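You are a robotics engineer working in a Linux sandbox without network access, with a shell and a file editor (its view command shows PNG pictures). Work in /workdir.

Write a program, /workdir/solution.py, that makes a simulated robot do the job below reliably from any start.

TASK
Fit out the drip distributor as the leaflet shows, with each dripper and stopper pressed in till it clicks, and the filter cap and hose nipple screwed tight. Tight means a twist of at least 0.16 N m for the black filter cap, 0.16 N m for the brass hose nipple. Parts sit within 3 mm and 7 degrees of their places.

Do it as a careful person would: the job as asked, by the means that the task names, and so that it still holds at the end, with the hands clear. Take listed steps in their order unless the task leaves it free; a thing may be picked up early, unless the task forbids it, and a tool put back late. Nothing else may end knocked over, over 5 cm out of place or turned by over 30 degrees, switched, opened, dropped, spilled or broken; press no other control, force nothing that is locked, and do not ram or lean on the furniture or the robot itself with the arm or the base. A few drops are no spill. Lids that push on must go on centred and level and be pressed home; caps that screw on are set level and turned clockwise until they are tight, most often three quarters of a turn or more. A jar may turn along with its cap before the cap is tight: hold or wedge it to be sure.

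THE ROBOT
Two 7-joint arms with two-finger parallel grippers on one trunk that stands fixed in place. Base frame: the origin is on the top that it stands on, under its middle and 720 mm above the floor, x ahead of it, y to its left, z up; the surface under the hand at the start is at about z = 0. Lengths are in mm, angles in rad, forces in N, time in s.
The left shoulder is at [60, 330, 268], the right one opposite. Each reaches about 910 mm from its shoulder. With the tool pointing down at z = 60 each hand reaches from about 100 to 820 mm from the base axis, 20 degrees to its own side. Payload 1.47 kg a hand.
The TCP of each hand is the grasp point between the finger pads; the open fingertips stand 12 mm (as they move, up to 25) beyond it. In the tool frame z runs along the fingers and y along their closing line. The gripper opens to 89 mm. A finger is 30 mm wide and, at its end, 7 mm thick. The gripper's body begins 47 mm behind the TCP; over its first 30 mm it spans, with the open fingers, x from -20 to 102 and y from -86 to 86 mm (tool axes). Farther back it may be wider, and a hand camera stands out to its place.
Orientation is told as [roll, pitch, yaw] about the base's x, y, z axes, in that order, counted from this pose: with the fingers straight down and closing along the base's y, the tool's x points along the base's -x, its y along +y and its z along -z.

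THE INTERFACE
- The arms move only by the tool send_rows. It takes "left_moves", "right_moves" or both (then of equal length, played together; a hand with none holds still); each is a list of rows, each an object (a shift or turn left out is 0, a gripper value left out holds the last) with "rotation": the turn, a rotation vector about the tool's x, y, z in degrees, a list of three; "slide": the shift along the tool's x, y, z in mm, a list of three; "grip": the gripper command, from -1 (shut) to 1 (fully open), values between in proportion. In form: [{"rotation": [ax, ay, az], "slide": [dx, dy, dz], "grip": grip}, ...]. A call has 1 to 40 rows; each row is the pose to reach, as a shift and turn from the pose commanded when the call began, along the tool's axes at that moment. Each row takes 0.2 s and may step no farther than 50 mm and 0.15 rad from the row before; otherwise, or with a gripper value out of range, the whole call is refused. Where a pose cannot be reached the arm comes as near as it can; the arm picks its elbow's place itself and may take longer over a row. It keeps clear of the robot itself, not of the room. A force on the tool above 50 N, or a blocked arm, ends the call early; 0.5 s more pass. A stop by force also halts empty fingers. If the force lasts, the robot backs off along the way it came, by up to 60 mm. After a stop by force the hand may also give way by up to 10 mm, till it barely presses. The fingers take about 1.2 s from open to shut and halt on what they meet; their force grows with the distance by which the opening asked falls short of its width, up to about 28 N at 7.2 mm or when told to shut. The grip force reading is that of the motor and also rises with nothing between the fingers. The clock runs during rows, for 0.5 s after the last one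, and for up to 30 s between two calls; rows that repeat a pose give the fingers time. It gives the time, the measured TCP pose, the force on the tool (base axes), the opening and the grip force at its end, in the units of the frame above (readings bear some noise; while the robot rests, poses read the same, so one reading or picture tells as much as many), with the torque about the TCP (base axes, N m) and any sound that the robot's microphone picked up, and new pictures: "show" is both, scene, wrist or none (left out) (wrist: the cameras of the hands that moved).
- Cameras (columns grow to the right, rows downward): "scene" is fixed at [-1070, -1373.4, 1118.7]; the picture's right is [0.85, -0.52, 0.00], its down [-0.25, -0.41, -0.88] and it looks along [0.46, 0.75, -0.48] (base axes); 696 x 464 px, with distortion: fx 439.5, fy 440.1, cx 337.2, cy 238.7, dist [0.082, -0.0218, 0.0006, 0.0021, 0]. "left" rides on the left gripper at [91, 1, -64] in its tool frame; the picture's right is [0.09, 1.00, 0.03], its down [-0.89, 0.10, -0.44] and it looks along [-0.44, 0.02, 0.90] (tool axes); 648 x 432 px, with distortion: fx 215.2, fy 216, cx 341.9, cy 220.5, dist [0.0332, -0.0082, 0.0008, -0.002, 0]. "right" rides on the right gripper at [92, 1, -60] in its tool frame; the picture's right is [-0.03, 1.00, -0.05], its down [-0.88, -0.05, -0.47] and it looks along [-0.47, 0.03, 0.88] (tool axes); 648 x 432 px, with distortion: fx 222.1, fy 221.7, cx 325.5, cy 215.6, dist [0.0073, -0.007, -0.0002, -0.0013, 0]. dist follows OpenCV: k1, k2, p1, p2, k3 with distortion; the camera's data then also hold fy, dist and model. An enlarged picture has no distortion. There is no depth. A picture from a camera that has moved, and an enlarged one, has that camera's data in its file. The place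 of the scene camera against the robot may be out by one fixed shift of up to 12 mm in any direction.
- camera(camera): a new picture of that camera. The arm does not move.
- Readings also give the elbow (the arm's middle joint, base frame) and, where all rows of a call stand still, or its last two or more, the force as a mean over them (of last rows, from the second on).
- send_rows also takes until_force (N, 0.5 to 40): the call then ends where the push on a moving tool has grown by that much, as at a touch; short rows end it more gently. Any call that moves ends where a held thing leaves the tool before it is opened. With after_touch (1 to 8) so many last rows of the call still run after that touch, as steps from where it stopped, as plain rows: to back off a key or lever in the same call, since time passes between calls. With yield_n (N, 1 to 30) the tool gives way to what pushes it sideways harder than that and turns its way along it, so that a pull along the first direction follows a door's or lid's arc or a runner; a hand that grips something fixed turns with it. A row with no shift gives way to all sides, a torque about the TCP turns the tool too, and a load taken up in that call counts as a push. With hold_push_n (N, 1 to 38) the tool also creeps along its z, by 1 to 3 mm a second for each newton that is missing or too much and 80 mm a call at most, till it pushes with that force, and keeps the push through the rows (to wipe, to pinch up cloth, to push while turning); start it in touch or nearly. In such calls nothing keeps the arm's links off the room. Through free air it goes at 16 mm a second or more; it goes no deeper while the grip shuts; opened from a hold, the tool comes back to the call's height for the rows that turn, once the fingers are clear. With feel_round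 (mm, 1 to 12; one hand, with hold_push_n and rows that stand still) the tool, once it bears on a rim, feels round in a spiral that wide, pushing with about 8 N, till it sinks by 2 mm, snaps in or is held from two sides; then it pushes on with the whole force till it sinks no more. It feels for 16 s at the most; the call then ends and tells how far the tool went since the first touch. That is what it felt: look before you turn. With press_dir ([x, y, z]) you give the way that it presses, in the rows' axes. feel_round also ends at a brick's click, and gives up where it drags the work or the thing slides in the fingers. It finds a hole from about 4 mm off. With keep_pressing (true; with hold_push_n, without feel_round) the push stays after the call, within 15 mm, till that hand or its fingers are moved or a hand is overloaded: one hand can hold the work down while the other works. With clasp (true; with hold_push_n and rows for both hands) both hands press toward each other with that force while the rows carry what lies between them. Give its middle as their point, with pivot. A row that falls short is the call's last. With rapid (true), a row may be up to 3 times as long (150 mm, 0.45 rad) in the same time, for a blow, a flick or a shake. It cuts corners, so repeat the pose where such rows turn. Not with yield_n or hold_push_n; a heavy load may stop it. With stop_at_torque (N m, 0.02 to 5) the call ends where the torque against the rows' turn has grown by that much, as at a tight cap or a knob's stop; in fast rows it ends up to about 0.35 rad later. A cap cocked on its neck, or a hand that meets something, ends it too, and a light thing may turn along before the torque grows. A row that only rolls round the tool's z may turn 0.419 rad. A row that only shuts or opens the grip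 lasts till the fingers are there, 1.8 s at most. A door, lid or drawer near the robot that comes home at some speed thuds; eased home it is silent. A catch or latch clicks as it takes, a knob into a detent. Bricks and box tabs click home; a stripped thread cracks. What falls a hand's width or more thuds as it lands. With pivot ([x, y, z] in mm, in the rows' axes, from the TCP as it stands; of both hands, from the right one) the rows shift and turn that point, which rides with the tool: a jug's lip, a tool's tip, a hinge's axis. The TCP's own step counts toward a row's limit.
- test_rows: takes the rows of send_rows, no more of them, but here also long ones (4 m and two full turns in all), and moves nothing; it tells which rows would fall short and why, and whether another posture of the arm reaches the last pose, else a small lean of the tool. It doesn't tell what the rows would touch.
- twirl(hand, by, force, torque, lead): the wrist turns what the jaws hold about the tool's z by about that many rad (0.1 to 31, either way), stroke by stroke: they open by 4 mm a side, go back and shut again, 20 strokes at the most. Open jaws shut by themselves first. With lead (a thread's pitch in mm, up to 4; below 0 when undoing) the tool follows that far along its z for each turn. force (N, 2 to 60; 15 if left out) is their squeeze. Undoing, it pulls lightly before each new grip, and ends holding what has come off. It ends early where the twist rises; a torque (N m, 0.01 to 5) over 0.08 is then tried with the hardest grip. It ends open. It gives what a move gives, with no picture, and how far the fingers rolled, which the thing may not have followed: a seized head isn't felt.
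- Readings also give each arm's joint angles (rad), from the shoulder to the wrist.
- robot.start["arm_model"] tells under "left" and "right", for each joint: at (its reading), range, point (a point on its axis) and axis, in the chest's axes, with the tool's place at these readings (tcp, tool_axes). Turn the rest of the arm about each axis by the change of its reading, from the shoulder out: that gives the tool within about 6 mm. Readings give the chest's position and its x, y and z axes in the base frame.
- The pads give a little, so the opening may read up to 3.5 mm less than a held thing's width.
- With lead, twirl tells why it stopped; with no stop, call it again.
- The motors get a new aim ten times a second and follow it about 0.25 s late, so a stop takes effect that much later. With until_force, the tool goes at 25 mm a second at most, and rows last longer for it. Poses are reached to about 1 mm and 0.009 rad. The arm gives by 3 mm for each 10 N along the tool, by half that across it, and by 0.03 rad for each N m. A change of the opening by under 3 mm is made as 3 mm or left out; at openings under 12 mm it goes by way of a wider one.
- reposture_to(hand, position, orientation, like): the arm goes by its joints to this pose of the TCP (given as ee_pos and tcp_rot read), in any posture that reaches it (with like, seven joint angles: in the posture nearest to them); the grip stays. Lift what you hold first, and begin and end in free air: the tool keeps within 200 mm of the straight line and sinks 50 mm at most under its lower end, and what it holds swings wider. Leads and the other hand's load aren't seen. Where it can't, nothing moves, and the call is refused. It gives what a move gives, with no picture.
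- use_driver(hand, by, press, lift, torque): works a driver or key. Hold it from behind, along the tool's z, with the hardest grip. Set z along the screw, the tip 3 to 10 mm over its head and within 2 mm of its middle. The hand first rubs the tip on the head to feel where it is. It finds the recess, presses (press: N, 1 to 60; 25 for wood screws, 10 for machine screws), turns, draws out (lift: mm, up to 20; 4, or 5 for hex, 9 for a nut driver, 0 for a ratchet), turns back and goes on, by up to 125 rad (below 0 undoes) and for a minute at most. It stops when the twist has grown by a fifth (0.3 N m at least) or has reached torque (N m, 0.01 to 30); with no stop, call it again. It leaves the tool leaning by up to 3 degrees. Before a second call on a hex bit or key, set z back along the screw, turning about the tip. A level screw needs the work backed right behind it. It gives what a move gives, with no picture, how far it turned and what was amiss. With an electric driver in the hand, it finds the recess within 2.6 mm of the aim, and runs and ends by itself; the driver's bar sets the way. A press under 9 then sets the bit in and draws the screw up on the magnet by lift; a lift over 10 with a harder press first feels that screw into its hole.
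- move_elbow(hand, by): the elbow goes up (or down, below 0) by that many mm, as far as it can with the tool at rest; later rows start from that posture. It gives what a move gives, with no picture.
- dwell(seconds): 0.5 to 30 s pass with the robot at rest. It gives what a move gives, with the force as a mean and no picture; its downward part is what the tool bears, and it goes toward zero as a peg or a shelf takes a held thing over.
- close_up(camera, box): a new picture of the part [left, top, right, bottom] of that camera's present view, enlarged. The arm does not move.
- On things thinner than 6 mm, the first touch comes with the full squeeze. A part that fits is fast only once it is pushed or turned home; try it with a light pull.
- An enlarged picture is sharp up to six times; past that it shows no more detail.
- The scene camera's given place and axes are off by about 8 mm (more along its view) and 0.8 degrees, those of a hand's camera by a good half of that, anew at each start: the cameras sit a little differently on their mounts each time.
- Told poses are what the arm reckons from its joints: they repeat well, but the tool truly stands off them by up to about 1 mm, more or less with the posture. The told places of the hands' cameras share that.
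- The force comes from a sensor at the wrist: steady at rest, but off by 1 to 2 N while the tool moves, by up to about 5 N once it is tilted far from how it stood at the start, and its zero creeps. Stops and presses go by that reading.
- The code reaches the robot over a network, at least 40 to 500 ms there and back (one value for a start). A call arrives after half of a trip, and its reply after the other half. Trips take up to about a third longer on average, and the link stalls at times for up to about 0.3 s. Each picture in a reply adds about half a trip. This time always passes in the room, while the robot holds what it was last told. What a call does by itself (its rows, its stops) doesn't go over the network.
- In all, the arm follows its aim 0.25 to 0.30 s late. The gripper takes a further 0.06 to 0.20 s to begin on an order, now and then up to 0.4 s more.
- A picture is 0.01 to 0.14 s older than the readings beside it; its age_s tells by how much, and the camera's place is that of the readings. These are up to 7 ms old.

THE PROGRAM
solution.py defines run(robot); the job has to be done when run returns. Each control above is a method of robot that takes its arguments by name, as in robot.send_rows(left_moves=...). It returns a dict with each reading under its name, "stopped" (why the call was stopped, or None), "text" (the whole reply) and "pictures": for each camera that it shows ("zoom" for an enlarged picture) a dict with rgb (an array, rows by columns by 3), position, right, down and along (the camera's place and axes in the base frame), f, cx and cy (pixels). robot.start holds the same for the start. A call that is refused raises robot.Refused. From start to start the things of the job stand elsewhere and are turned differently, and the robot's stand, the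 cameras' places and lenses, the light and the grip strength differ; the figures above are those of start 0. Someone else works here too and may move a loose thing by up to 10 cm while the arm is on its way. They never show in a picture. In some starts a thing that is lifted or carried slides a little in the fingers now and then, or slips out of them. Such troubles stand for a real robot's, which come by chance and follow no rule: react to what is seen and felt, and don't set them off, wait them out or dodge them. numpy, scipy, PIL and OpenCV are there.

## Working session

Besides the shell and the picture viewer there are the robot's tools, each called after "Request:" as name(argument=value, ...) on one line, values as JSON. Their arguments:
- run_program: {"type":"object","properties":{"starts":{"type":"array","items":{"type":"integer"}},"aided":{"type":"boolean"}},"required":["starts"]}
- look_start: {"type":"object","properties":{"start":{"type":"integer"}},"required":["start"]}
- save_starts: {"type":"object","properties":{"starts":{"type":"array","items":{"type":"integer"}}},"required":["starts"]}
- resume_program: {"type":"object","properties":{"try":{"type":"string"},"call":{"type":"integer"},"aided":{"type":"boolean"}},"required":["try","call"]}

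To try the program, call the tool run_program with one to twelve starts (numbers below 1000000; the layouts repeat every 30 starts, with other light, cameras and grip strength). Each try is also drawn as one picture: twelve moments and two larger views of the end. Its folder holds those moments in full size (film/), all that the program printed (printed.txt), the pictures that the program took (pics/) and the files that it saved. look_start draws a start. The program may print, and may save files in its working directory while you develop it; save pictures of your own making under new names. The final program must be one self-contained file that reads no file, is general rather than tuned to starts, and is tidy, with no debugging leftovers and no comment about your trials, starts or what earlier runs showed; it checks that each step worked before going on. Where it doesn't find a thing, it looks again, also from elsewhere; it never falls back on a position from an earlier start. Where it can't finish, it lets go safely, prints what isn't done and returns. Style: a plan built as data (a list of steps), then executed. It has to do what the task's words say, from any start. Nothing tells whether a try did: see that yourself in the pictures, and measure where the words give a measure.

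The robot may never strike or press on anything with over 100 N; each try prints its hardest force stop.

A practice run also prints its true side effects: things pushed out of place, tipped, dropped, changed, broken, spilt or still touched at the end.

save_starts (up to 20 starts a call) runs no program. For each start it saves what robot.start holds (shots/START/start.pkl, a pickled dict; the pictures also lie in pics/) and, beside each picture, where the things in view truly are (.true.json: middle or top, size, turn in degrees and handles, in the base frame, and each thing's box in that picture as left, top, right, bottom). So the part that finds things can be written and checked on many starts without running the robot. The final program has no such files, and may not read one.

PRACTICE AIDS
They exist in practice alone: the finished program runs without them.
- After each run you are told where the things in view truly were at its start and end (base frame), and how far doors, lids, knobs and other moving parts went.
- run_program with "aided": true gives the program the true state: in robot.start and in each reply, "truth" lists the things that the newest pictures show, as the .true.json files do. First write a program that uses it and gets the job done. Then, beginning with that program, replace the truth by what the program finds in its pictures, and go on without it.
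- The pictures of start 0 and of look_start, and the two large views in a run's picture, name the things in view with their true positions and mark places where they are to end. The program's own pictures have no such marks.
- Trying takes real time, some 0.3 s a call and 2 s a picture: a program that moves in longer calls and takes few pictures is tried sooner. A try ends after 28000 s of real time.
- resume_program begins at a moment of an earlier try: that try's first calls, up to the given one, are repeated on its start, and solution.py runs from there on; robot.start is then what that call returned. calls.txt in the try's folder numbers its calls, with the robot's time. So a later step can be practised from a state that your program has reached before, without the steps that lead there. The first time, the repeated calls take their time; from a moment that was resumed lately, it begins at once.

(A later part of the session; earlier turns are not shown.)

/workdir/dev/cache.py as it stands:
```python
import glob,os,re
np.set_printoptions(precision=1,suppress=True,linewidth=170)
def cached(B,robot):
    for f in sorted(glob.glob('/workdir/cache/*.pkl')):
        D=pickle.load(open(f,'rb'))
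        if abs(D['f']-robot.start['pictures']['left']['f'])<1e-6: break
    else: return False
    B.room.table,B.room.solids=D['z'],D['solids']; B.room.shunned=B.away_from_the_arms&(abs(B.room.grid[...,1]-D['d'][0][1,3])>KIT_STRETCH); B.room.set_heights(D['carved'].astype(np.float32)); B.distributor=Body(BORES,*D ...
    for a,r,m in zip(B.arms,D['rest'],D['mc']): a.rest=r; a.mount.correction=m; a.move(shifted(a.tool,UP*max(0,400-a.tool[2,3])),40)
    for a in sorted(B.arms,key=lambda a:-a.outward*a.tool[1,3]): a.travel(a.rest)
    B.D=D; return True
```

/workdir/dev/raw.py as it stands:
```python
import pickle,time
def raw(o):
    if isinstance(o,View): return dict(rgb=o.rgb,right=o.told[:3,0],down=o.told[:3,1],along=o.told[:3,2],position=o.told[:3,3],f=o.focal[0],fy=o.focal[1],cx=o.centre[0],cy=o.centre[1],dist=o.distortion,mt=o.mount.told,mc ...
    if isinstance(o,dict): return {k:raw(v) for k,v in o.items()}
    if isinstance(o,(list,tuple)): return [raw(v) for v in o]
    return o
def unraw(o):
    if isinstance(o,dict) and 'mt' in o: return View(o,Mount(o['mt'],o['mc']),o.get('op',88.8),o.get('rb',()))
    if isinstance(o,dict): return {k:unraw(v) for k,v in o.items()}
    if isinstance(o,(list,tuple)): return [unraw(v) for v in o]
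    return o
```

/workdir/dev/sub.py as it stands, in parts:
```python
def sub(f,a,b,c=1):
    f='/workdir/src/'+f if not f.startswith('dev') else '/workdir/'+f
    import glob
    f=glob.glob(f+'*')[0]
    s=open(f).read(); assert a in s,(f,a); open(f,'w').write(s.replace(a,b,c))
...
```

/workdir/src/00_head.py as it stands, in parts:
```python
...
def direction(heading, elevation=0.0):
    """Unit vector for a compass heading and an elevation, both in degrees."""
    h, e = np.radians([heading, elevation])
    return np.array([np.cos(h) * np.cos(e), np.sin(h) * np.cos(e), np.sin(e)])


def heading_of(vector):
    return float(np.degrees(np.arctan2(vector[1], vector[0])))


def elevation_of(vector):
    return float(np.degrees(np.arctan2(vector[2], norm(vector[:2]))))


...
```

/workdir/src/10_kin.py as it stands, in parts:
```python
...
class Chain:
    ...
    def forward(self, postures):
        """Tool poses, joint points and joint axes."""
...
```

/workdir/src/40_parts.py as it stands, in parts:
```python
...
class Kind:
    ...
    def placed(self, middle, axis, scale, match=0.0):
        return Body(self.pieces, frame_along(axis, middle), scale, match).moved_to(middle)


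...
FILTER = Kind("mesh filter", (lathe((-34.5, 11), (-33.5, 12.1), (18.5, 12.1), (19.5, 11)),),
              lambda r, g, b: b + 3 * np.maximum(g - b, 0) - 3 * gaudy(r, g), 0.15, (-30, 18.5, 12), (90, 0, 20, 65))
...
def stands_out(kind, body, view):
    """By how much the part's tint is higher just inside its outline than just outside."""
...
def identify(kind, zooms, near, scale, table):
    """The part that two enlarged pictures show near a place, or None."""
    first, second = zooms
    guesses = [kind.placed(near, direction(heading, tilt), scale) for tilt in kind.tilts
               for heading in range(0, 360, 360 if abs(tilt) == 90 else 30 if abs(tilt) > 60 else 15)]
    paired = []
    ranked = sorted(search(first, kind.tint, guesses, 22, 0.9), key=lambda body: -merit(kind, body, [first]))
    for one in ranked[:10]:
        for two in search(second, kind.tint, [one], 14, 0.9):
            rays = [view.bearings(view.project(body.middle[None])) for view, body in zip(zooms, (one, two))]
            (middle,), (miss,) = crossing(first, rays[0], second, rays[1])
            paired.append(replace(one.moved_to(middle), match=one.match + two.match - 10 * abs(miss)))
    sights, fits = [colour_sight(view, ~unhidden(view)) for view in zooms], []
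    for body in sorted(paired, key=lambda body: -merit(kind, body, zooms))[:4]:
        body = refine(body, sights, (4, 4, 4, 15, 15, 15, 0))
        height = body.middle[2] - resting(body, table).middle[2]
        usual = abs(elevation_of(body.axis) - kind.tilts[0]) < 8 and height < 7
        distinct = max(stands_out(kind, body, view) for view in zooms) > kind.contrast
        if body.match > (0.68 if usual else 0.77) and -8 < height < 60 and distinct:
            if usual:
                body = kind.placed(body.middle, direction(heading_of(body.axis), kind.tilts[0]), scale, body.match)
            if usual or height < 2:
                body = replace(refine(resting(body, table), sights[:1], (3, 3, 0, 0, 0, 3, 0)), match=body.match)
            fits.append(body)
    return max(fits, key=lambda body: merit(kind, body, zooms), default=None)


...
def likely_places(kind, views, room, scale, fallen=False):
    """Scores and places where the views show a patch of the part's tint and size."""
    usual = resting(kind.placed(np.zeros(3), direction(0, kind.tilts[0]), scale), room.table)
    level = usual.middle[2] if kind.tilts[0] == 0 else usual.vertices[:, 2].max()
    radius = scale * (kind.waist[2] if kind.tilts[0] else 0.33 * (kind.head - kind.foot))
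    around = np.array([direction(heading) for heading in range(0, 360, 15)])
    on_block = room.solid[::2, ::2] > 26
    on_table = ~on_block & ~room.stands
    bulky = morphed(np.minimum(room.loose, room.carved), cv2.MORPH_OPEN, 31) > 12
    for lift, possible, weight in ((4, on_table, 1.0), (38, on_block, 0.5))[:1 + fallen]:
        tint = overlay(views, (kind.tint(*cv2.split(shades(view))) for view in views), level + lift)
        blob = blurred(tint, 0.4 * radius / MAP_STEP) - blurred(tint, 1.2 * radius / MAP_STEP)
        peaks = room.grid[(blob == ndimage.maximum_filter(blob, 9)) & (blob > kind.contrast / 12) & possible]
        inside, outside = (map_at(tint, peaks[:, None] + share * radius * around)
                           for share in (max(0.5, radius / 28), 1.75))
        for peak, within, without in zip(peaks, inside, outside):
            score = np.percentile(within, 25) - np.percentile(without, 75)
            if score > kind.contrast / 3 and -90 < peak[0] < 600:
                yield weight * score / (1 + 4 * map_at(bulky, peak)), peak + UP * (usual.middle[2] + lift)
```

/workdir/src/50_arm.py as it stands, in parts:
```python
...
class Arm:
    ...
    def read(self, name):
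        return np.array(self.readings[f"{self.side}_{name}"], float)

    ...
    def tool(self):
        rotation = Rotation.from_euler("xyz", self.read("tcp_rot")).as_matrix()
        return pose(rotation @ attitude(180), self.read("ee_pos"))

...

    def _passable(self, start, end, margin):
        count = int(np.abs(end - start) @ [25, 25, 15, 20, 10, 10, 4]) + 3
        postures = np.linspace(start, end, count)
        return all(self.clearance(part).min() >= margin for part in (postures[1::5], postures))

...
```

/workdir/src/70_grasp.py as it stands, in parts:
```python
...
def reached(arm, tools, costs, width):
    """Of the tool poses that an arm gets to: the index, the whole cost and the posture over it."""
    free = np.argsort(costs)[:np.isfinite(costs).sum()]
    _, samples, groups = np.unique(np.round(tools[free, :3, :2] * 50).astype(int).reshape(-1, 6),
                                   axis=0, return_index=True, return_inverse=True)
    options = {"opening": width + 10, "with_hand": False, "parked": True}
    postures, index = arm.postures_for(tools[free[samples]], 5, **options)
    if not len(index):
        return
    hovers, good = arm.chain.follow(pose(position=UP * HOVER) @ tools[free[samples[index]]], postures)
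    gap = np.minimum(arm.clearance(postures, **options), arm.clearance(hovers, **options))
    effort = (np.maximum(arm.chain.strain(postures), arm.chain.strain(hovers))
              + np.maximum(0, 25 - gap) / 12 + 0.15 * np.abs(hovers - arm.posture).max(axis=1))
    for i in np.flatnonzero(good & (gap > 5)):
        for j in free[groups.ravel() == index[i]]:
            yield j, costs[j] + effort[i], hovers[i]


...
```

```bash
cd /workdir && cat src/60_survey.py src/65_find.py; cat dev/mk.sh dev/t22.py dev/sub.py; ls runs | tail -30; df -h /workdir | tail -1
```

```text
# ---------------------------------------------------------------- looking round

FIRST_LOOKS = ((330, 330, 0), (400, 70, -10), (170, 70, -120), (330, 500, 20))  # x, y, heading
SURVEY_HEIGHT = 480.0
KIT_STRETCH = 680.0  # farther from the distributor the table is not charted well enough to go low
STAND = (lathe((14, 65)), slab((-95, -50), (-42, 42), 55), slab((-86, 81), (-65.5, 65.5), 0))


class Bench:
    """Both arms, and what they have seen of the table."""

    def __init__(self, robot):
        self.room, readings = Room(), dict(robot.start)
        self.arms = left, right = [Arm(robot, side, readings, self.room) for side in ("left", "right")]
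        left.other, right.other = right, left
        self.views, self.distributor = [], None
        self.room.set_heights(TALLEST * self.away_from_the_arms)
        for arm in self.arms:
            self.room.solids += [arm.base + piece for piece in STAND]
            self.room.stands |= footprint(arm.base + np.vstack(STAND), MAP_STEP)

    @property
    def away_from_the_arms(self):
        return ~np.any([self.room.near(arm.base, 210) for arm in self.arms], axis=0)

    @property
    def clicked(self):
        return any(arm.clicked for arm in self.arms)

    def listen(self):
        """Forget the sounds heard so far."""
        for arm in self.arms:
            arm.heard = ""

    def use(self, arm):
        """Give one arm the room by parking the other."""
        arm.other.travel(arm.other.rest)
        return arm

    def first_looks(self):
        """Pictures from high over anything that may stand on the table."""
        for arm in self.arms:
            arm.move(shifted(arm.tool, UP * max(0.0, 400 - arm.tool[2, 3])), 40)
            arm.grip(FULL_OPENING)
        order = sorted(self.arms, key=lambda arm: -arm.outward * arm.tool[1, 3])
        for arm, looks in zip(order * 2, [FIRST_LOOKS[:1]] * 2 + [FIRST_LOOKS[1:]] * 2):
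            for x, y, heading in looks:
                eye = np.array([x, y * arm.outward, SURVEY_HEIGHT])
                with suppress(NoWay):
                    arm.travel_to_any([arm.looking(eye + UP * rise, heading * arm.outward + aside)
                                       for rise in (0, 30) for aside in (0, -20, 20, -40, 40)])
                    self.views.append(arm.settled().look())

    def chart(self):
        """Calibrate the cameras and map the table from the pictures taken so far."""
        for arm in self.arms:
            calibrate([view for view in self.views if view.mount is arm.mount])
        self.room.table = table_height(self.views)
        self.room.set_heights(carve_heights(self.views, self.room.table))
        self.distributor = spot_distributor(self.views, self.room.table)

    def choose_rests(self):
        """An idle arm waits high up, turned well aside if the work is on its side."""
        for arm in self.arms:
            wanted = 110 if arm.outward * self.distributor.frame[1, 3] > -100 else 35
            headings = arm.outward * np.array([10, 35, 70, 110])
            postures, index = arm.chain.solve(np.array([
                pose(attitude(h), arm.base + 330 * direction(h) + UP * 440) for h in headings]))
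            cost = (np.abs(np.abs(headings[index]) - wanted) / 20 + arm.chain.strain(postures)
                    + np.abs(postures[:, 4]) + np.maximum(0, 25 - arm.clearance(postures)))
            arm.rest = postures[cost.argmin()]

    def look_at(self, point, eye, earlier=(), favourite=None):
        """Bring the handier arm's camera near `eye`, with an open view of a point; gives the arm."""
        offers = []
        for arm in sorted(self.arms, key=lambda arm: (arm is not favourite, norm(arm.base - eye))):
            if not offers or offers[0][0] > 3:
                cost, posture = arm.viewpoint(point, eye, earlier)
                offers.append((cost + 2 * len(offers), posture, arm))
        _, posture, arm = min(offers, key=lambda offer: offer[0])
        if posture is None:
            raise Trouble("neither camera gets a view of the place")
        self.use(arm).travel(posture)
        if arm.opening < FULL_OPENING - 3:
            arm.grip(FULL_OPENING)
        return arm.settled()

    def sweep(self, height=400.0, shift=0.0):
        """Pictures of the table all round the distributor."""
        views = []
        for x, y in ((380, 400), (120, 400), (120, 60), (420, 130), (420, -150), (400, -430), (120, -330)):
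            point = np.array([x, self.distributor.frame[1, 3] + y + shift, self.room.table])
            with suppress(Trouble):
                views.append(self.look_at(point, point + UP * height).look())
        return views

    def measure_distributor(self):
        """Find the distributor and the rack beside it exactly, from three places."""
        rough, arm, zooms, rack_zooms = self.distributor, None, [], []
        for along in (40, -170, 170):
            arm = self.look_at(rough.point([0, along / 2, 40]), rough.point([50, along, 310]),
                               [view.pose[:3, 3] for view in zooms], arm)
            self.views.append(arm.look())
            zooms.append(arm.close_up(rough.point([0, 48, 50]), 320))
            rack_zooms.append(arm.close_up(rough.point([15, -190, 17]), 280))
        found = fit_holes(rough, zooms, 30, range(-8, 9, 2), range(-12, 13, 3))
        if found.match < 0.4:
            raise Trouble("the distributor's ports were not found")
        rack = Body(RACK_HOLES, pose(found.frame[:3, :3], found.point([15, -190, 0])), found.scale)
        rack = fit_holes(rack, rack_zooms[1::-1], 60, range(-16, 17, 2), (0,))
        self.distributor = found
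        self.room.table = (self.room.table + found.frame[2, 3]) / 2
        self.room.carved = carve_heights(self.views, self.room.table)
        self.room.shunned = self.away_from_the_arms & (np.abs(self.room.grid[..., 1] - found.frame[1, 3]) > KIT_STRETCH)
        self.room.add_solid(replace(found, pieces=HOUSING))
        if rack.match > 0.3:
            self.room.add_solid(replace(rack, pieces=RACK))

    def survey(self):
        self.first_looks()
        self.chart()
        self.choose_rests()
        self.views += self.sweep()
        self.chart()
        self.measure_distributor()

    def inspect(self, point, span, side=0.0, apart=85.0):
        """Enlarged and plain pictures of a place, from two sides."""
        arm, zooms, views = None, [], []
        for aside in (0, apart):
            eye = point + UP * 235 + aside * direction(side)
            arm = self.look_at(point, eye, [view.pose[:3, 3] for view in views], arm)
            views.append(arm.look())
            zooms.append(arm.close_up(point, span))
        return zooms, views


class Finder:
    """Keeps the places where loose parts may lie, and goes to look at them."""

    def __init__(self, bench):
        self.bench, self.leads, self.checked = bench, {}, []

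    def leads_for(self, kind):
        if kind.name not in self.leads:
            self.leads[kind.name] = []
            self.gather(kind, self.bench.views, fallen=False)
        return self.leads[kind.name]

    def gather(self, kind, views, around=None, fallen=True):
        """Add the leads that some pictures give, near the kit or within a hand's view of a point."""
        bench, leads = self.bench, self.leads_for(kind)
        for score, place in likely_places(kind, views, bench.room, bench.distributor.scale, fallen):
            if around is None:
                score *= 1 if abs(place[1] - bench.distributor.frame[1, 3]) < 520 else 0.3
            elif norm(place - around) > 260:
                continue
            if map_at(bench.room.shunned, place):
                continue
            known = [*self.checked, *bench.room.fitted[:, :3], *(other for _, other in leads)]
            if all(norm((place - other)[:2]) > 14 for other in known):
                leads.append((score, place))

    def expect(self, kind, place):
        self.leads_for(kind).append((np.inf, place))

    def examine(self, kind, place, side):
        bench, leads = self.bench, self.leads_for(kind)
        self.checked.append(place)
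        zooms, views = bench.inspect(place, 80 + 20 * (kind.tilts[0] == 90), side)
        part = identify(kind, zooms, place, bench.distributor.scale, bench.room.table)
        if part and kind is CAP and abs(part.axis[2]) < 0.4:  # only a look at an end tells which is open
            zooms, _ = bench.inspect(part.middle, 100, heading_of(part.axis) % 180, 130)
            part = identify(kind, zooms, part.middle, bench.distributor.scale, bench.room.table)
        if part is None or any(norm(bench.room.fitted[:, :3] - part.middle) < 12):
            self.gather(kind, views, place)
            return None
        leads.append((kind.contrast, place))
        leads[:] = [lead for lead in leads if norm((lead[1] - part.middle)[:2]) > 16]
        return part

    def find(self, kind):
        """A loose part of a kind, measured exactly; the table is searched anew if need be."""
        leads = self.leads_for(kind)
        for attempt, sweep in enumerate((None, (380, 0), (300, -130), (340, 130), (400, -260), (400, 260))):
            self.checked = []
            if sweep:
                leads.clear()
                self.gather(kind, self.bench.sweep(*sweep) or self.bench.views)
            for _ in range(10):
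                leads.sort(key=lambda lead: lead[0])
                with suppress(Trouble):
                    part = self.examine(kind, leads.pop()[1], 100 * attempt) if leads else None
                    if part:
                        return part
        raise Failure(f"no loose {kind.name} was found")


cd /workdir; cat src/*.py dev/raw.py dev/cache.py dev/log.py $@ > solution.py; python -m py_compile solution.py
for f in runs/*/cache.pkl; do [ -e $f ] && n=${f#*_start} && mv $f cache/${n%/*}.pkl; done; true
exec(open('/workdir/dev/off.py').read())
import re
def setq(a,q):
    t=a.chain.forward(q)[0][0]; a.readings[a.side+'_joint angles']=q; a.readings[a.side+'_ee_pos']=t[:3,3]; a.readings[a.side+'_tcp_rot']=Rotation.from_matrix(t[:3,:3]@attitude(180)).as_euler('xyz')
TR=[]
def hop(a,s,e):
    if len(a.load): TR[-1].append(a.chain.forward(np.linspace(s,e,int(np.abs(e-s).max()*10)+2))[0][:,:3,3])
    setq(a,e)
Arm._hop=hop; Arm.reaches=lambda a,t:True
Arm.grip=lambda a,o:a.readings.__setitem__(a.side+'_width',o)
def take(H,k,s):
    held=replace(s.body,frame=np.linalg.inv(s.tool)@s.body.frame); H.hold=Hold(s.arm,k,held,s.width,elevation_of(s.body.axis)); s.arm.grip(s.width)
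    s.arm.load=np.array([[*held.point(UP*z),k.waist[2]] for z in(k.foot+6,k.head-6)]); H.room.mark(s.body,False); TR.append([])
CR=[]
for run in sys.argv[1:]:
    D,B=bench_c(int(run[-2:])); H=Handler(B); sc=H.scale
    for a in B.arms: setq(a,a.rest)
    for st,txt in zip(PLAN,open(f'runs/{run}/log.txt').read().split('STEP')[1:]):
        m=re.search(r'identify .*\] \[(.*)\] h(\S+) e(\S+)',txt); k=st.part
        p=k.placed(np.array(m[1].split(),float),direction(float(m[2]),float(m[3])),sc); g=Fitter.goal(types.SimpleNamespace(bench=B,scale=sc),k,SEATS[st.seat]); det=3.
        for i in range(5):
            of=list(offers_for(B.arms,g,side_grasps(k,sc,FITTING_LEANS))); s=H.approach(H.choose,k,p,of,det)
            if not s: break
            take(H,k,s); t=s.direct and H.approach(best_stance,H.hold.offers,g,LEAVING)
            if t: CR.append([crowding(t.arm,g,t.tool[None],t.width,LEAVING)[0][0],t.arm.chain.strain(t.posture[None])[0],t.arm.clearance(t.posture,with_hand=False)[0]]); H.let_go(40); break
            t=H.approach(H.resting_place,of); H.let_go(40); p=resting(t.body,B.room.table); det*=1.6
        B.room.add_solid(g)
T=[np.vstack(t) for t in TR if t]; A=np.vstack(T)
print(len(T),'maxz',np.percentile([t[:,2].max() for t in T],[25,50,75,90,100]),'len',np.mean([norm(np.diff(t,axis=0)).sum() for t in T]).round(),'time',len(A)/len(T),'z>260',np.sum(A[:,2]>260)/len(T),'x>520',np.sum(A[:,0]>520)/len(T),'x<0',np.sum(A[:,0]<0)/len(T),np.mean(CR,0),np.mean(np.array(CR)[:,2]<20))
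def sub(f,a,b,c=1):
    f='/workdir/src/'+f if not f.startswith('dev') else '/workdir/'+f
    import glob
    f=glob.glob(f+'*')[0]
    s=open(f).read(); assert a in s,(f,a); open(f,'w').write(s.replace(a,b,c))
def cut(f,a,b,new):
    import glob
    f=glob.glob('/workdir/src/'+f+'*')[0]; s=open(f).read(); i=s.index(a); j=s.index(b,i+1) if b else len(s)
    open(f,'w').write(s[:i]+new+s[j:])
030_start33
030_start35
030_start36
030_start37
030_start46
030_start55
031_start37
032_start37
033_start37
034_start37
035_start37
036_start37
037_start37
038_start37
039_start30
039_start37
039_start39
039_start40
039_start41
039_start42
039_start43
040_start37
041_start37
041_start44
041_start45
041_start47
041_start48
041_start49
041_start50
041_start68
/dev/vda        252G  7.8G   74G  10% /
```

```bash
cd /workdir && python - <<'E'
exec(open('dev/sub.py').read())
sub('40','''        usual = abs(elevation_of(body.axis) - kind.tilts[0]) < 8 and height < 7
        distinct = max(stands_out(kind, body, view) for view in zooms) > kind.contrast
        if body.match > (0.68 if usual else 0.77) and -8 < height < 60 and distinct:
            if usual:
                body = kind.placed(body.middle, direction(heading_of(body.axis), kind.tilts[0]), scale, body.match)
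            if usual or height < 2:
''','''        tilt = 90 * round(elevation_of(body.axis) / 90)
        square = abs(elevation_of(body.axis) - tilt) < 8 and height < 7
        needed = 0.77 if not square else 0.68 if tilt == kind.tilts[0] else 0.73
        distinct = max(stands_out(kind, body, view) for view in zooms) > kind.contrast
        if body.match > needed and -8 < height < 60 and distinct:
            if square:
                axis = direction(heading_of(body.axis), tilt)
                body = kind.placed(body.middle, axis, scale, body.match)
            if square or height < 2:
''')
sub('40','''            score = np.percentile(within, 25) - np.percentile(without, 75)
            if score > kind.contrast / 3 and -90 < peak[0] < 600:''','''            as_spot, as_bar = np.percentile(within, 25) - np.percentile(without, [75, 50])
            score = max(as_spot, fallen * (kind is FILTER) * as_bar / 2)
            if score > kind.contrast / 3 and -140 < peak[0] < 600:''')
sub('70','''              + np.maximum(0, 25 - gap) / 12 + 0.15 * np.abs(hovers - arm.posture).max(axis=1))
''','''              + np.maximum(0, 25 - gap) / 12 + arm.effort(hovers))
''')
sub('50','''    def _passable(self''','''    def effort(self, postures):
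        """The cost of going to each of some postures; a part is best carried low and not far."""
        way = np.abs(postures - self.posture).max(axis=1)
        if not len(self.load):
            return 0.15 * way
        height = self.chain.forward((postures + self.posture) / 2)[0][:, 2, 3] - self.tool[2, 3]
        return 0.25 * way + np.abs(height) / 150

    def _passable(self''')
E
sh dev/mk.sh; (OMP_NUM_THREADS=1 timeout 570 python dev/t22.py 039_start39 039_start40 039_start43 > /tmp/a.txt 2>&1 &  OMP_NUM_THREADS=1 timeout 570 python dev/t22.py 039_start41 039_start42 030_start35 > /tmp/b.txt 2>&1; wait); tail -n 3 /tmp/a.txt /tmp/b.txt
```

```text
==> /tmp/a.txt <==
54 maxz [116.48 133.17 290.85 421.88 639.58] len 494.0 time 27.574074074074073 z>260 7.0 x>520 4.037037037037037 x<0 0.018518518518518517 [ 0.16  0.09 90.74] 0.0

==> /tmp/b.txt <==
54 maxz [ 81.75 176.94 311.59 537.92 705.44] len 634.0 time 28.944444444444443 z>260 9.185185185185185 x>520 3.2777777777777777 x<0 0.0 [  0.16   0.07 115.88] 0.030303030303030304
```

Request:
run_program(starts=[67,98,74,75,77,78,79,51])

```text
start 67: the program ran to its end; ended at 2234 s after 1258 calls; force stops 0; side effects: none; picture: runs/042_start67/film.png
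truly, at the start (base frame, mm): mesh filter middle [249.0, 170.0, 25.0], turned -21.0 degrees; red dripper middle [380.0, -94.0, 8.0], turned 45.0 degrees; green dripper middle [303.0, -254.0, 9.0], turned 126.0 degrees; white stopper middle [234.0, -75.0, 7.0], turned -15.0 degrees; blue dripper middle [314.0, -175.0, 9.0], turned -20.0 degrees; white stopper middle [215.0, -207.0, 7.0], turned 150.0 degrees; red dripper middle [10.0, -183.0, 9.0], turned 76.0 degrees; blue dripper middle [334.0, -92.0, 9.0], turned -80.0 degrees; black filter cap middle [28.0, 197.0, 17.0], turned 35.0 degrees; brass hose nipple middle [302.0, 273.0, 11.0], turned -60.0 degrees; drip distributor leaflet middle [548.0, 181.0, 129.0], turned -90.0 degrees; pump piston leaflet middle [458.0, -355.0, 129.0], turned -86.0 degrees; red valve disc middle [266.0, -331.0, 4.0], turned -58.0 degrees; brass spreader middle [155.0, -228.0, 9.0], turned -119.0 degrees; black piston nut middle [228.0, -391.0, 6.0], turned -100.0 degrees
truly, at the end (base frame, mm): red dripper middle [193.0, -15.0, 56.0], turned 33.0 degrees; green dripper middle [187.0, 74.0, 56.0], turned 48.0 degrees; white stopper middle [143.0, 71.0, 52.0], turned -57.0 degrees; red dripper middle [146.0, 27.0, 56.0], turned 77.0 degrees; blue dripper middle [149.0, -18.0, 56.0], turned 0.0 degrees; white stopper middle [190.0, 30.0, 52.0], turned 17.0 degrees; red dripper middle [184.0, 119.0, 56.0], turned -64.0 degrees; blue dripper middle [140.0, 116.0, 56.0], turned -16.0 degrees; black filter cap middle [172.0, 180.0, 66.0], turned -1.0 degrees; brass hose nipple middle [125.0, 209.0, 56.0], turned -30.0 degrees
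The drip distributor is fitted out.

start 98: the program ran to its end; ended at 1272 s after 1039 calls; force stops 0; side effects: none; picture: runs/042_start98/film.png
truly, at the start (base frame, mm): red dripper middle [111.0, -554.0, 1.0], turned -78.0 degrees; green dripper middle [91.0, -489.0, 1.0], turned -5.0 degrees; white stopper middle [267.0, -615.0, -1.0], turned 93.0 degrees; red dripper middle [317.0, -570.0, 1.0], turned 166.0 degrees; blue dripper middle [377.0, -431.0, 1.0], turned -140.0 degrees; white stopper middle [367.0, -600.0, -1.0], turned 74.0 degrees; red dripper middle [243.0, -434.0, 0.0], turned 46.0 degrees; blue dripper middle [373.0, -557.0, 1.0], turned -1.0 degrees; brass hose nipple middle [331.0, -152.0, 3.0], turned 80.0 degrees; drip distributor leaflet middle [589.0, -118.0, 125.0], turned -90.0 degrees; brass spreader middle [161.0, -644.0, 1.0], turned -80.0 degrees; steel hoop middle [379.0, 140.0, -1.0], turned -74.0 degrees; black piston nut middle [287.0, -806.0, -1.0], turned -141.0 degrees; red valve disc middle [303.0, -694.0, -4.0], turned -107.0 degrees; pressing plate middle [212.0, 119.0, 39.0], turned -51.0 degrees; split leather middle [282.0, -934.0, -3.0], turned -53.0 degrees
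truly, at the end (base frame, mm): mesh filter middle [237.0, -177.0, 44.0], turned -66.0 degrees; red dripper middle [111.0, -554.0, 1.0], turned -78.0 degrees; green dripper middle [91.0, -489.0, 1.0], turned -5.0 degrees; white stopper middle [267.0, -615.0, -1.0], turned 93.0 degrees; red dripper middle [317.0, -570.0, 1.0], turned 166.0 degrees; blue dripper middle [377.0, -431.0, 1.0], turned -140.0 degrees; white stopper middle [367.0, -600.0, -1.0], turned 74.0 degrees; red dripper middle [243.0, -434.0, 0.0], turned 46.0 degrees; blue dripper middle [373.0, -557.0, 1.0], turned -1.0 degrees; brass hose nipple middle [191.0, -147.0, 48.0], turned -70.0 degrees; berry press leaflet middle [537.0, 423.0, 125.0], turned -86.0 degrees; berry press pan middle [198.0, 400.0, 86.0], turned -86.0 degrees
Stopped: no loose filter cap was found. Not done: filter cap at the well, red dripper at the back port 1, red dripper at the front port 3, red dripper at the back port 4, blue dripper at the front port 1, blue dripper at the front port 4, green dripper at the back port 2, white stopper at the front port 2, white stopper at the back port 3.

start 74: the program ran to its end; ended at 2063 s after 1420 calls; force stops 0; side effects: none; picture: runs/042_start74/film.png
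truly, at the start (base frame, mm): mesh filter middle [428.0, 64.0, 24.0], turned -53.0 degrees; red dripper middle [438.0, -390.0, 7.0], turned -131.0 degrees; green dripper middle [247.0, -360.0, 7.0], turned -162.0 degrees; white stopper middle [162.0, -478.0, 5.0], turned -120.0 degrees; red dripper middle [246.0, -531.0, 7.0], turned -95.0 degrees; blue dripper middle [66.0, -417.0, 7.0], turned 22.0 degrees; white stopper middle [95.0, -500.0, 5.0], turned -118.0 degrees; red dripper middle [314.0, -362.0, 7.0], turned 10.0 degrees; blue dripper middle [340.0, -554.0, 7.0], turned -162.0 degrees; black filter cap middle [145.0, 37.0, 16.0], turned 165.0 degrees; brass hose nipple middle [152.0, -187.0, 9.0], turned -150.0 degrees; drip distributor leaflet middle [579.0, -148.0, 124.0], turned -90.0 degrees; black piston nut middle [243.0, -686.0, 5.0], turned -43.0 degrees; brass spreader middle [168.0, -564.0, 8.0], turned -65.0 degrees; split leather middle [208.0, -882.0, 3.0], turned -113.0 degrees; new leather middle [264.0, -803.0, 3.0], turned -98.0 degrees
truly, at the end (base frame, mm): red dripper middle [269.0, -168.0, 56.0], turned 33.0 degrees; green dripper middle [247.0, -360.0, 7.0], turned -162.0 degrees; white stopper middle [162.0, -478.0, 5.0], turned -120.0 degrees; red dripper middle [220.0, -259.0, 56.0], turned -29.0 degrees; white stopper middle [95.0, -500.0, 5.0], turned -118.0 degrees; red dripper middle [264.0, -307.0, 56.0], turned -148.0 degrees; blue dripper middle [223.0, -167.0, 56.0], turned -175.0 degrees; black filter cap middle [264.0, -105.0, 66.0], turned -66.0 degrees; brass hose nipple middle [219.0, -70.0, 56.0], turned -160.0 degrees; berry press pan middle [284.0, 470.0, 89.0], turned -92.0 degrees
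Stopped: no loose blue dripper was found. Not done: blue dripper at the front port 4, green dripper at the back port 2, white stopper at the front port 2, white stopper at the back port 3.

start 75: the program ran to its end; ended at 1752 s after 1343 calls; force stops 0; side effects: none; picture: runs/042_start75/film.png
truly, at the start (base frame, mm): mesh filter middle [268.0, -98.0, 22.0], turned -115.0 degrees; red dripper middle [225.0, -641.0, 4.0], turned -29.0 degrees; green dripper middle [31.0, -536.0, 5.0], turned -99.0 degrees; white stopper middle [305.0, -675.0, 2.0], turned -47.0 degrees; red dripper middle [123.0, -653.0, 5.0], turned -63.0 degrees; blue dripper middle [123.0, -518.0, 5.0], turned 61.0 degrees; white stopper middle [381.0, -644.0, 3.0], turned -157.0 degrees; red dripper middle [378.0, -699.0, 6.0], turned 142.0 degrees; blue dripper middle [413.0, -507.0, 6.0], turned -163.0 degrees; black filter cap middle [49.0, -237.0, 14.0], turned -143.0 degrees; brass hose nipple middle [434.0, -324.0, 7.0], turned -87.0 degrees; brass spreader middle [208.0, -745.0, 4.0], turned -117.0 degrees; red valve disc middle [301.0, -730.0, -1.0], turned -90.0 degrees; black piston nut middle [315.0, -828.0, 1.0], turned -38.0 degrees; steel hoop middle [427.0, 42.0, 2.0], turned -55.0 degrees; pressing plate middle [225.0, 66.0, 41.0], turned -104.0 degrees
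truly, at the end (base frame, mm): mesh filter middle [272.0, -249.0, 51.0], turned -84.0 degrees; red dripper middle [237.0, -410.0, 54.0], turned 21.0 degrees; green dripper middle [283.0, -361.0, 54.0], turned -19.0 degrees; white stopper middle [284.0, -408.0, 50.0], turned -19.0 degrees; red dripper middle [286.0, -456.0, 54.0], turned 60.0 degrees; blue dripper middle [238.0, -457.0, 54.0], turned -75.0 degrees; white stopper middle [236.0, -362.0, 50.0], turned -19.0 degrees; red dripper middle [282.0, -314.0, 54.0], turned -58.0 degrees; blue dripper middle [234.0, -315.0, 54.0], turned -25.0 degrees; black filter cap middle [272.0, -249.0, 65.0], turned 103.0 degrees; brass hose nipple middle [223.0, -217.0, 54.0], turned -122.0 degrees
The drip distributor is fitted out.

start 77: the program ran to its end; ended at 1803 s after 1148 calls; force stops 0; side effects: none; picture: runs/042_start77/film.png
truly, at the start (base frame, mm): mesh filter middle [156.0, -198.0, 24.0], turned 77.0 degrees; red dripper middle [334.0, -445.0, 8.0], turned -26.0 degrees; green dripper middle [55.0, -500.0, 8.0], turned -151.0 degrees; white stopper middle [303.0, -583.0, 6.0], turned 46.0 degrees; red dripper middle [418.0, -603.0, 8.0], turned 127.0 degrees; blue dripper middle [406.0, -418.0, 8.0], turned -138.0 degrees; white stopper middle [450.0, -462.0, 6.0], turned 126.0 degrees; red dripper middle [212.0, -444.0, 8.0], turned 66.0 degrees; blue dripper middle [174.0, -516.0, 8.0], turned 88.0 degrees; black filter cap middle [406.0, -224.0, 16.0], turned 174.0 degrees; drip distributor leaflet middle [630.0, -195.0, 139.0], turned -91.0 degrees; steel hoop middle [372.0, 71.0, 7.0], turned -129.0 degrees; brass spreader middle [243.0, -676.0, 9.0], turned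 -117.0 degrees
truly, at the end (base frame, mm): mesh filter middle [297.0, -189.0, 50.0], turned 87.0 degrees; red dripper middle [322.0, -373.0, 53.0], turned 73.0 degrees; green dripper middle [314.0, -288.0, 53.0], turned -4.0 degrees; white stopper middle [318.0, -331.0, 49.0], turned -29.0 degrees; red dripper middle [309.0, -246.0, 53.0], turned 7.0 degrees; blue dripper middle [267.0, -250.0, 53.0], turned 88.0 degrees; white stopper middle [271.0, -292.0, 49.0], turned 6.0 degrees; red dripper middle [276.0, -335.0, 53.0], turned 44.0 degrees; blue dripper middle [280.0, -377.0, 53.0], turned -59.0 degrees; black filter cap middle [296.0, -188.0, 63.0], turned -63.0 degrees; brass hose nipple middle [251.0, -162.0, 53.0], turned 10.0 degrees; berry press pan middle [238.0, 390.0, 89.0], turned -84.0 degrees; berry press leaflet middle [576.0, 424.0, 139.0], turned -84.0 degrees
The drip distributor is fitted out.

start 78: the program ran to its end; ended at 2000 s after 1210 calls; force stops 0; side effects: none; picture: runs/042_start78/film.png
truly, at the start (base frame, mm): mesh filter middle [169.0, 612.0, 22.0], turned 154.0 degrees; red dripper middle [204.0, 237.0, 4.0], turned -105.0 degrees; green dripper middle [218.0, 95.0, 4.0], turned 15.0 degrees; white stopper middle [156.0, 39.0, 3.0], turned -93.0 degrees; red dripper middle [392.0, 212.0, 4.0], turned -55.0 degrees; white stopper middle [512.0, 186.0, 2.0], turned 89.0 degrees; blue dripper middle [130.0, 175.0, 7.0], turned -79.0 degrees; black filter cap middle [407.0, 463.0, 14.0], turned 164.0 degrees; brass hose nipple middle [351.0, 502.0, 7.0], turned -175.0 degrees; drip distributor leaflet middle [581.0, 465.0, 121.0], turned -80.0 degrees; pump piston leaflet middle [517.0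, -52.0, 121.0], turned -89.0 degrees; red valve disc middle [329.0, -17.0, -1.0], turned -79.0 degrees; black piston nut middle [290.0, -75.0, 1.0], turned -68.0 degrees; brass spreader middle [208.0, 13.0, 4.0], turned -58.0 degrees; new leather middle [351.0, -148.0, 0.0], turned -106.0 degrees; steel hoop middle [430.0, 812.0, 2.0], turned -135.0 degrees
truly, at the end (base frame, mm): red dripper middle [223.0, 340.0, 56.0], turned -116.0 degrees; green dripper middle [271.0, 389.0, 56.0], turned 3.0 degrees; white stopper middle [223.0, 388.0, 51.0], turned -12.0 degrees; red dripper middle [272.0, 293.0, 56.0], turned -131.0 degrees; blue dripper middle [224.0, 292.0, 56.0], turned -62.0 degrees; white stopper middle [272.0, 341.0, 51.0], turned 49.0 degrees; red dripper middle [270.0, 437.0, 56.0], turned -56.0 degrees; blue dripper middle [222.0, 437.0, 56.0], turned 161.0 degrees; black filter cap middle [261.0, 503.0, 67.0], turned -95.0 degrees; brass hose nipple middle [212.0, 537.0, 56.0], turned 45.0 degrees; wire guard middle [499.0, -394.0, 45.0], turned -179.0 degrees
The drip distributor is fitted out.

start 79: the program ran to its end; ended at 1672 s after 1092 calls; force stops 0; side effects: none; picture: runs/042_start79/film.png
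truly, at the start (base frame, mm): mesh filter middle [317.0, 698.0, 25.0], turned -49.0 degrees; red dripper middle [495.0, 221.0, 8.0], turned 149.0 degrees; green dripper middle [287.0, 287.0, 8.0], turned 148.0 degrees; white stopper middle [410.0, 114.0, 6.0], turned 130.0 degrees; red dripper middle [333.0, 287.0, 8.0], turned -45.0 degrees; blue dripper middle [249.0, 165.0, 8.0], turned -124.0 degrees; white stopper middle [429.0, 271.0, 6.0], turned 21.0 degrees; red dripper middle [414.0, 185.0, 8.0], turned -84.0 degrees; blue dripper middle [133.0, 169.0, 8.0], turned -94.0 degrees; black filter cap middle [143.0, 520.0, 17.0], turned -117.0 degrees; brass hose nipple middle [469.0, 453.0, 10.0], turned 59.0 degrees; pump piston leaflet middle [529.0, -24.0, 121.0], turned -93.0 degrees; black piston nut middle [377.0, -57.0, 5.0], turned -106.0 degrees; pressing plate middle [289.0, 842.0, 50.0], turned -96.0 degrees; red valve disc middle [350.0, 64.0, 3.0], turned -68.0 degrees; new leather middle [352.0, -127.0, 4.0], turned -139.0 degrees
truly, at the end (base frame, mm): red dripper middle [317.0, 481.0, 56.0], turned -11.0 degrees; green dripper middle [314.0, 436.0, 56.0], turned -145.0 degrees; white stopper middle [312.0, 391.0, 51.0], turned 2.0 degrees; red dripper middle [309.0, 345.0, 56.0], turned -56.0 degrees; blue dripper middle [272.0, 483.0, 56.0], turned 161.0 degrees; white stopper middle [269.0, 438.0, 51.0], turned 141.0 degrees; red dripper middle [266.0, 393.0, 56.0], turned 15.0 degrees; blue dripper middle [264.0, 348.0, 56.0], turned -40.0 degrees; black filter cap middle [313.0, 543.0, 66.0], turned 61.0 degrees; brass hose nipple middle [269.0, 578.0, 56.0], turned 53.0 degrees
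The drip distributor is fitted out.

start 51: the program ran to its end; ended at 1456 s after 1027 calls; force stops 0; side effects: none; picture: runs/042_start51/film.png
truly, at the start (base frame, mm): red dripper middle [69.0, -460.0, 1.0], turned 47.0 degrees; green dripper middle [302.0, -549.0, 1.0], turned 149.0 degrees; white stopper middle [416.0, -454.0, -1.0], turned 161.0 degrees; red dripper middle [365.0, -526.0, 1.0], turned 155.0 degrees; blue dripper middle [247.0, -423.0, 3.0], turned 29.0 degrees; white stopper middle [379.0, -406.0, -1.0], turned -114.0 degrees; red dripper middle [377.0, -602.0, 1.0], turned -28.0 degrees; blue dripper middle [44.0, -570.0, 1.0], turned 101.0 degrees; black filter cap middle [336.0, -98.0, 10.0], turned 93.0 degrees; brass hose nipple middle [189.0, -50.0, 3.0], turned -4.0 degrees; drip distributor leaflet middle [554.0, -215.0, 130.0], turned -83.0 degrees; brass spreader middle [161.0, -622.0, 0.0], turned -138.0 degrees; steel hoop middle [371.0, 144.0, -2.0], turned -46.0 degrees; black piston nut middle [276.0, -740.0, -2.0], turned -93.0 degrees; red valve disc middle [262.0, -668.0, -5.0], turned -56.0 degrees; pressing plate middle [220.0, 114.0, 41.0], turned -119.0 degrees
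truly, at the end (base frame, mm): mesh filter middle [240.0, -159.0, 48.0], turned 158.0 degrees; red dripper middle [250.0, -225.0, 52.0], turned 26.0 degrees; green dripper middle [252.0, -273.0, 52.0], turned 25.0 degrees; white stopper middle [204.0, -275.0, 47.0], turned 18.0 degrees; red dripper middle [257.0, -369.0, 52.0], turned -92.0 degrees; blue dripper middle [202.0, -227.0, 52.0], turned -176.0 degrees; white stopper middle [255.0, -321.0, 47.0], turned 57.0 degrees; red dripper middle [207.0, -323.0, 52.0], turned -40.0 degrees; blue dripper middle [209.0, -371.0, 52.0], turned -119.0 degrees; black filter cap middle [239.0, -159.0, 63.0], turned -108.0 degrees; brass hose nipple middle [189.0, -127.0, 52.0], turned -76.0 degrees; berry press leaflet middle [549.0, 427.0, 130.0], turned -87.0 degrees; berry press pan middle [210.0, 411.0, 83.0], turned -87.0 degrees
The drip distributor is fitted out.
```

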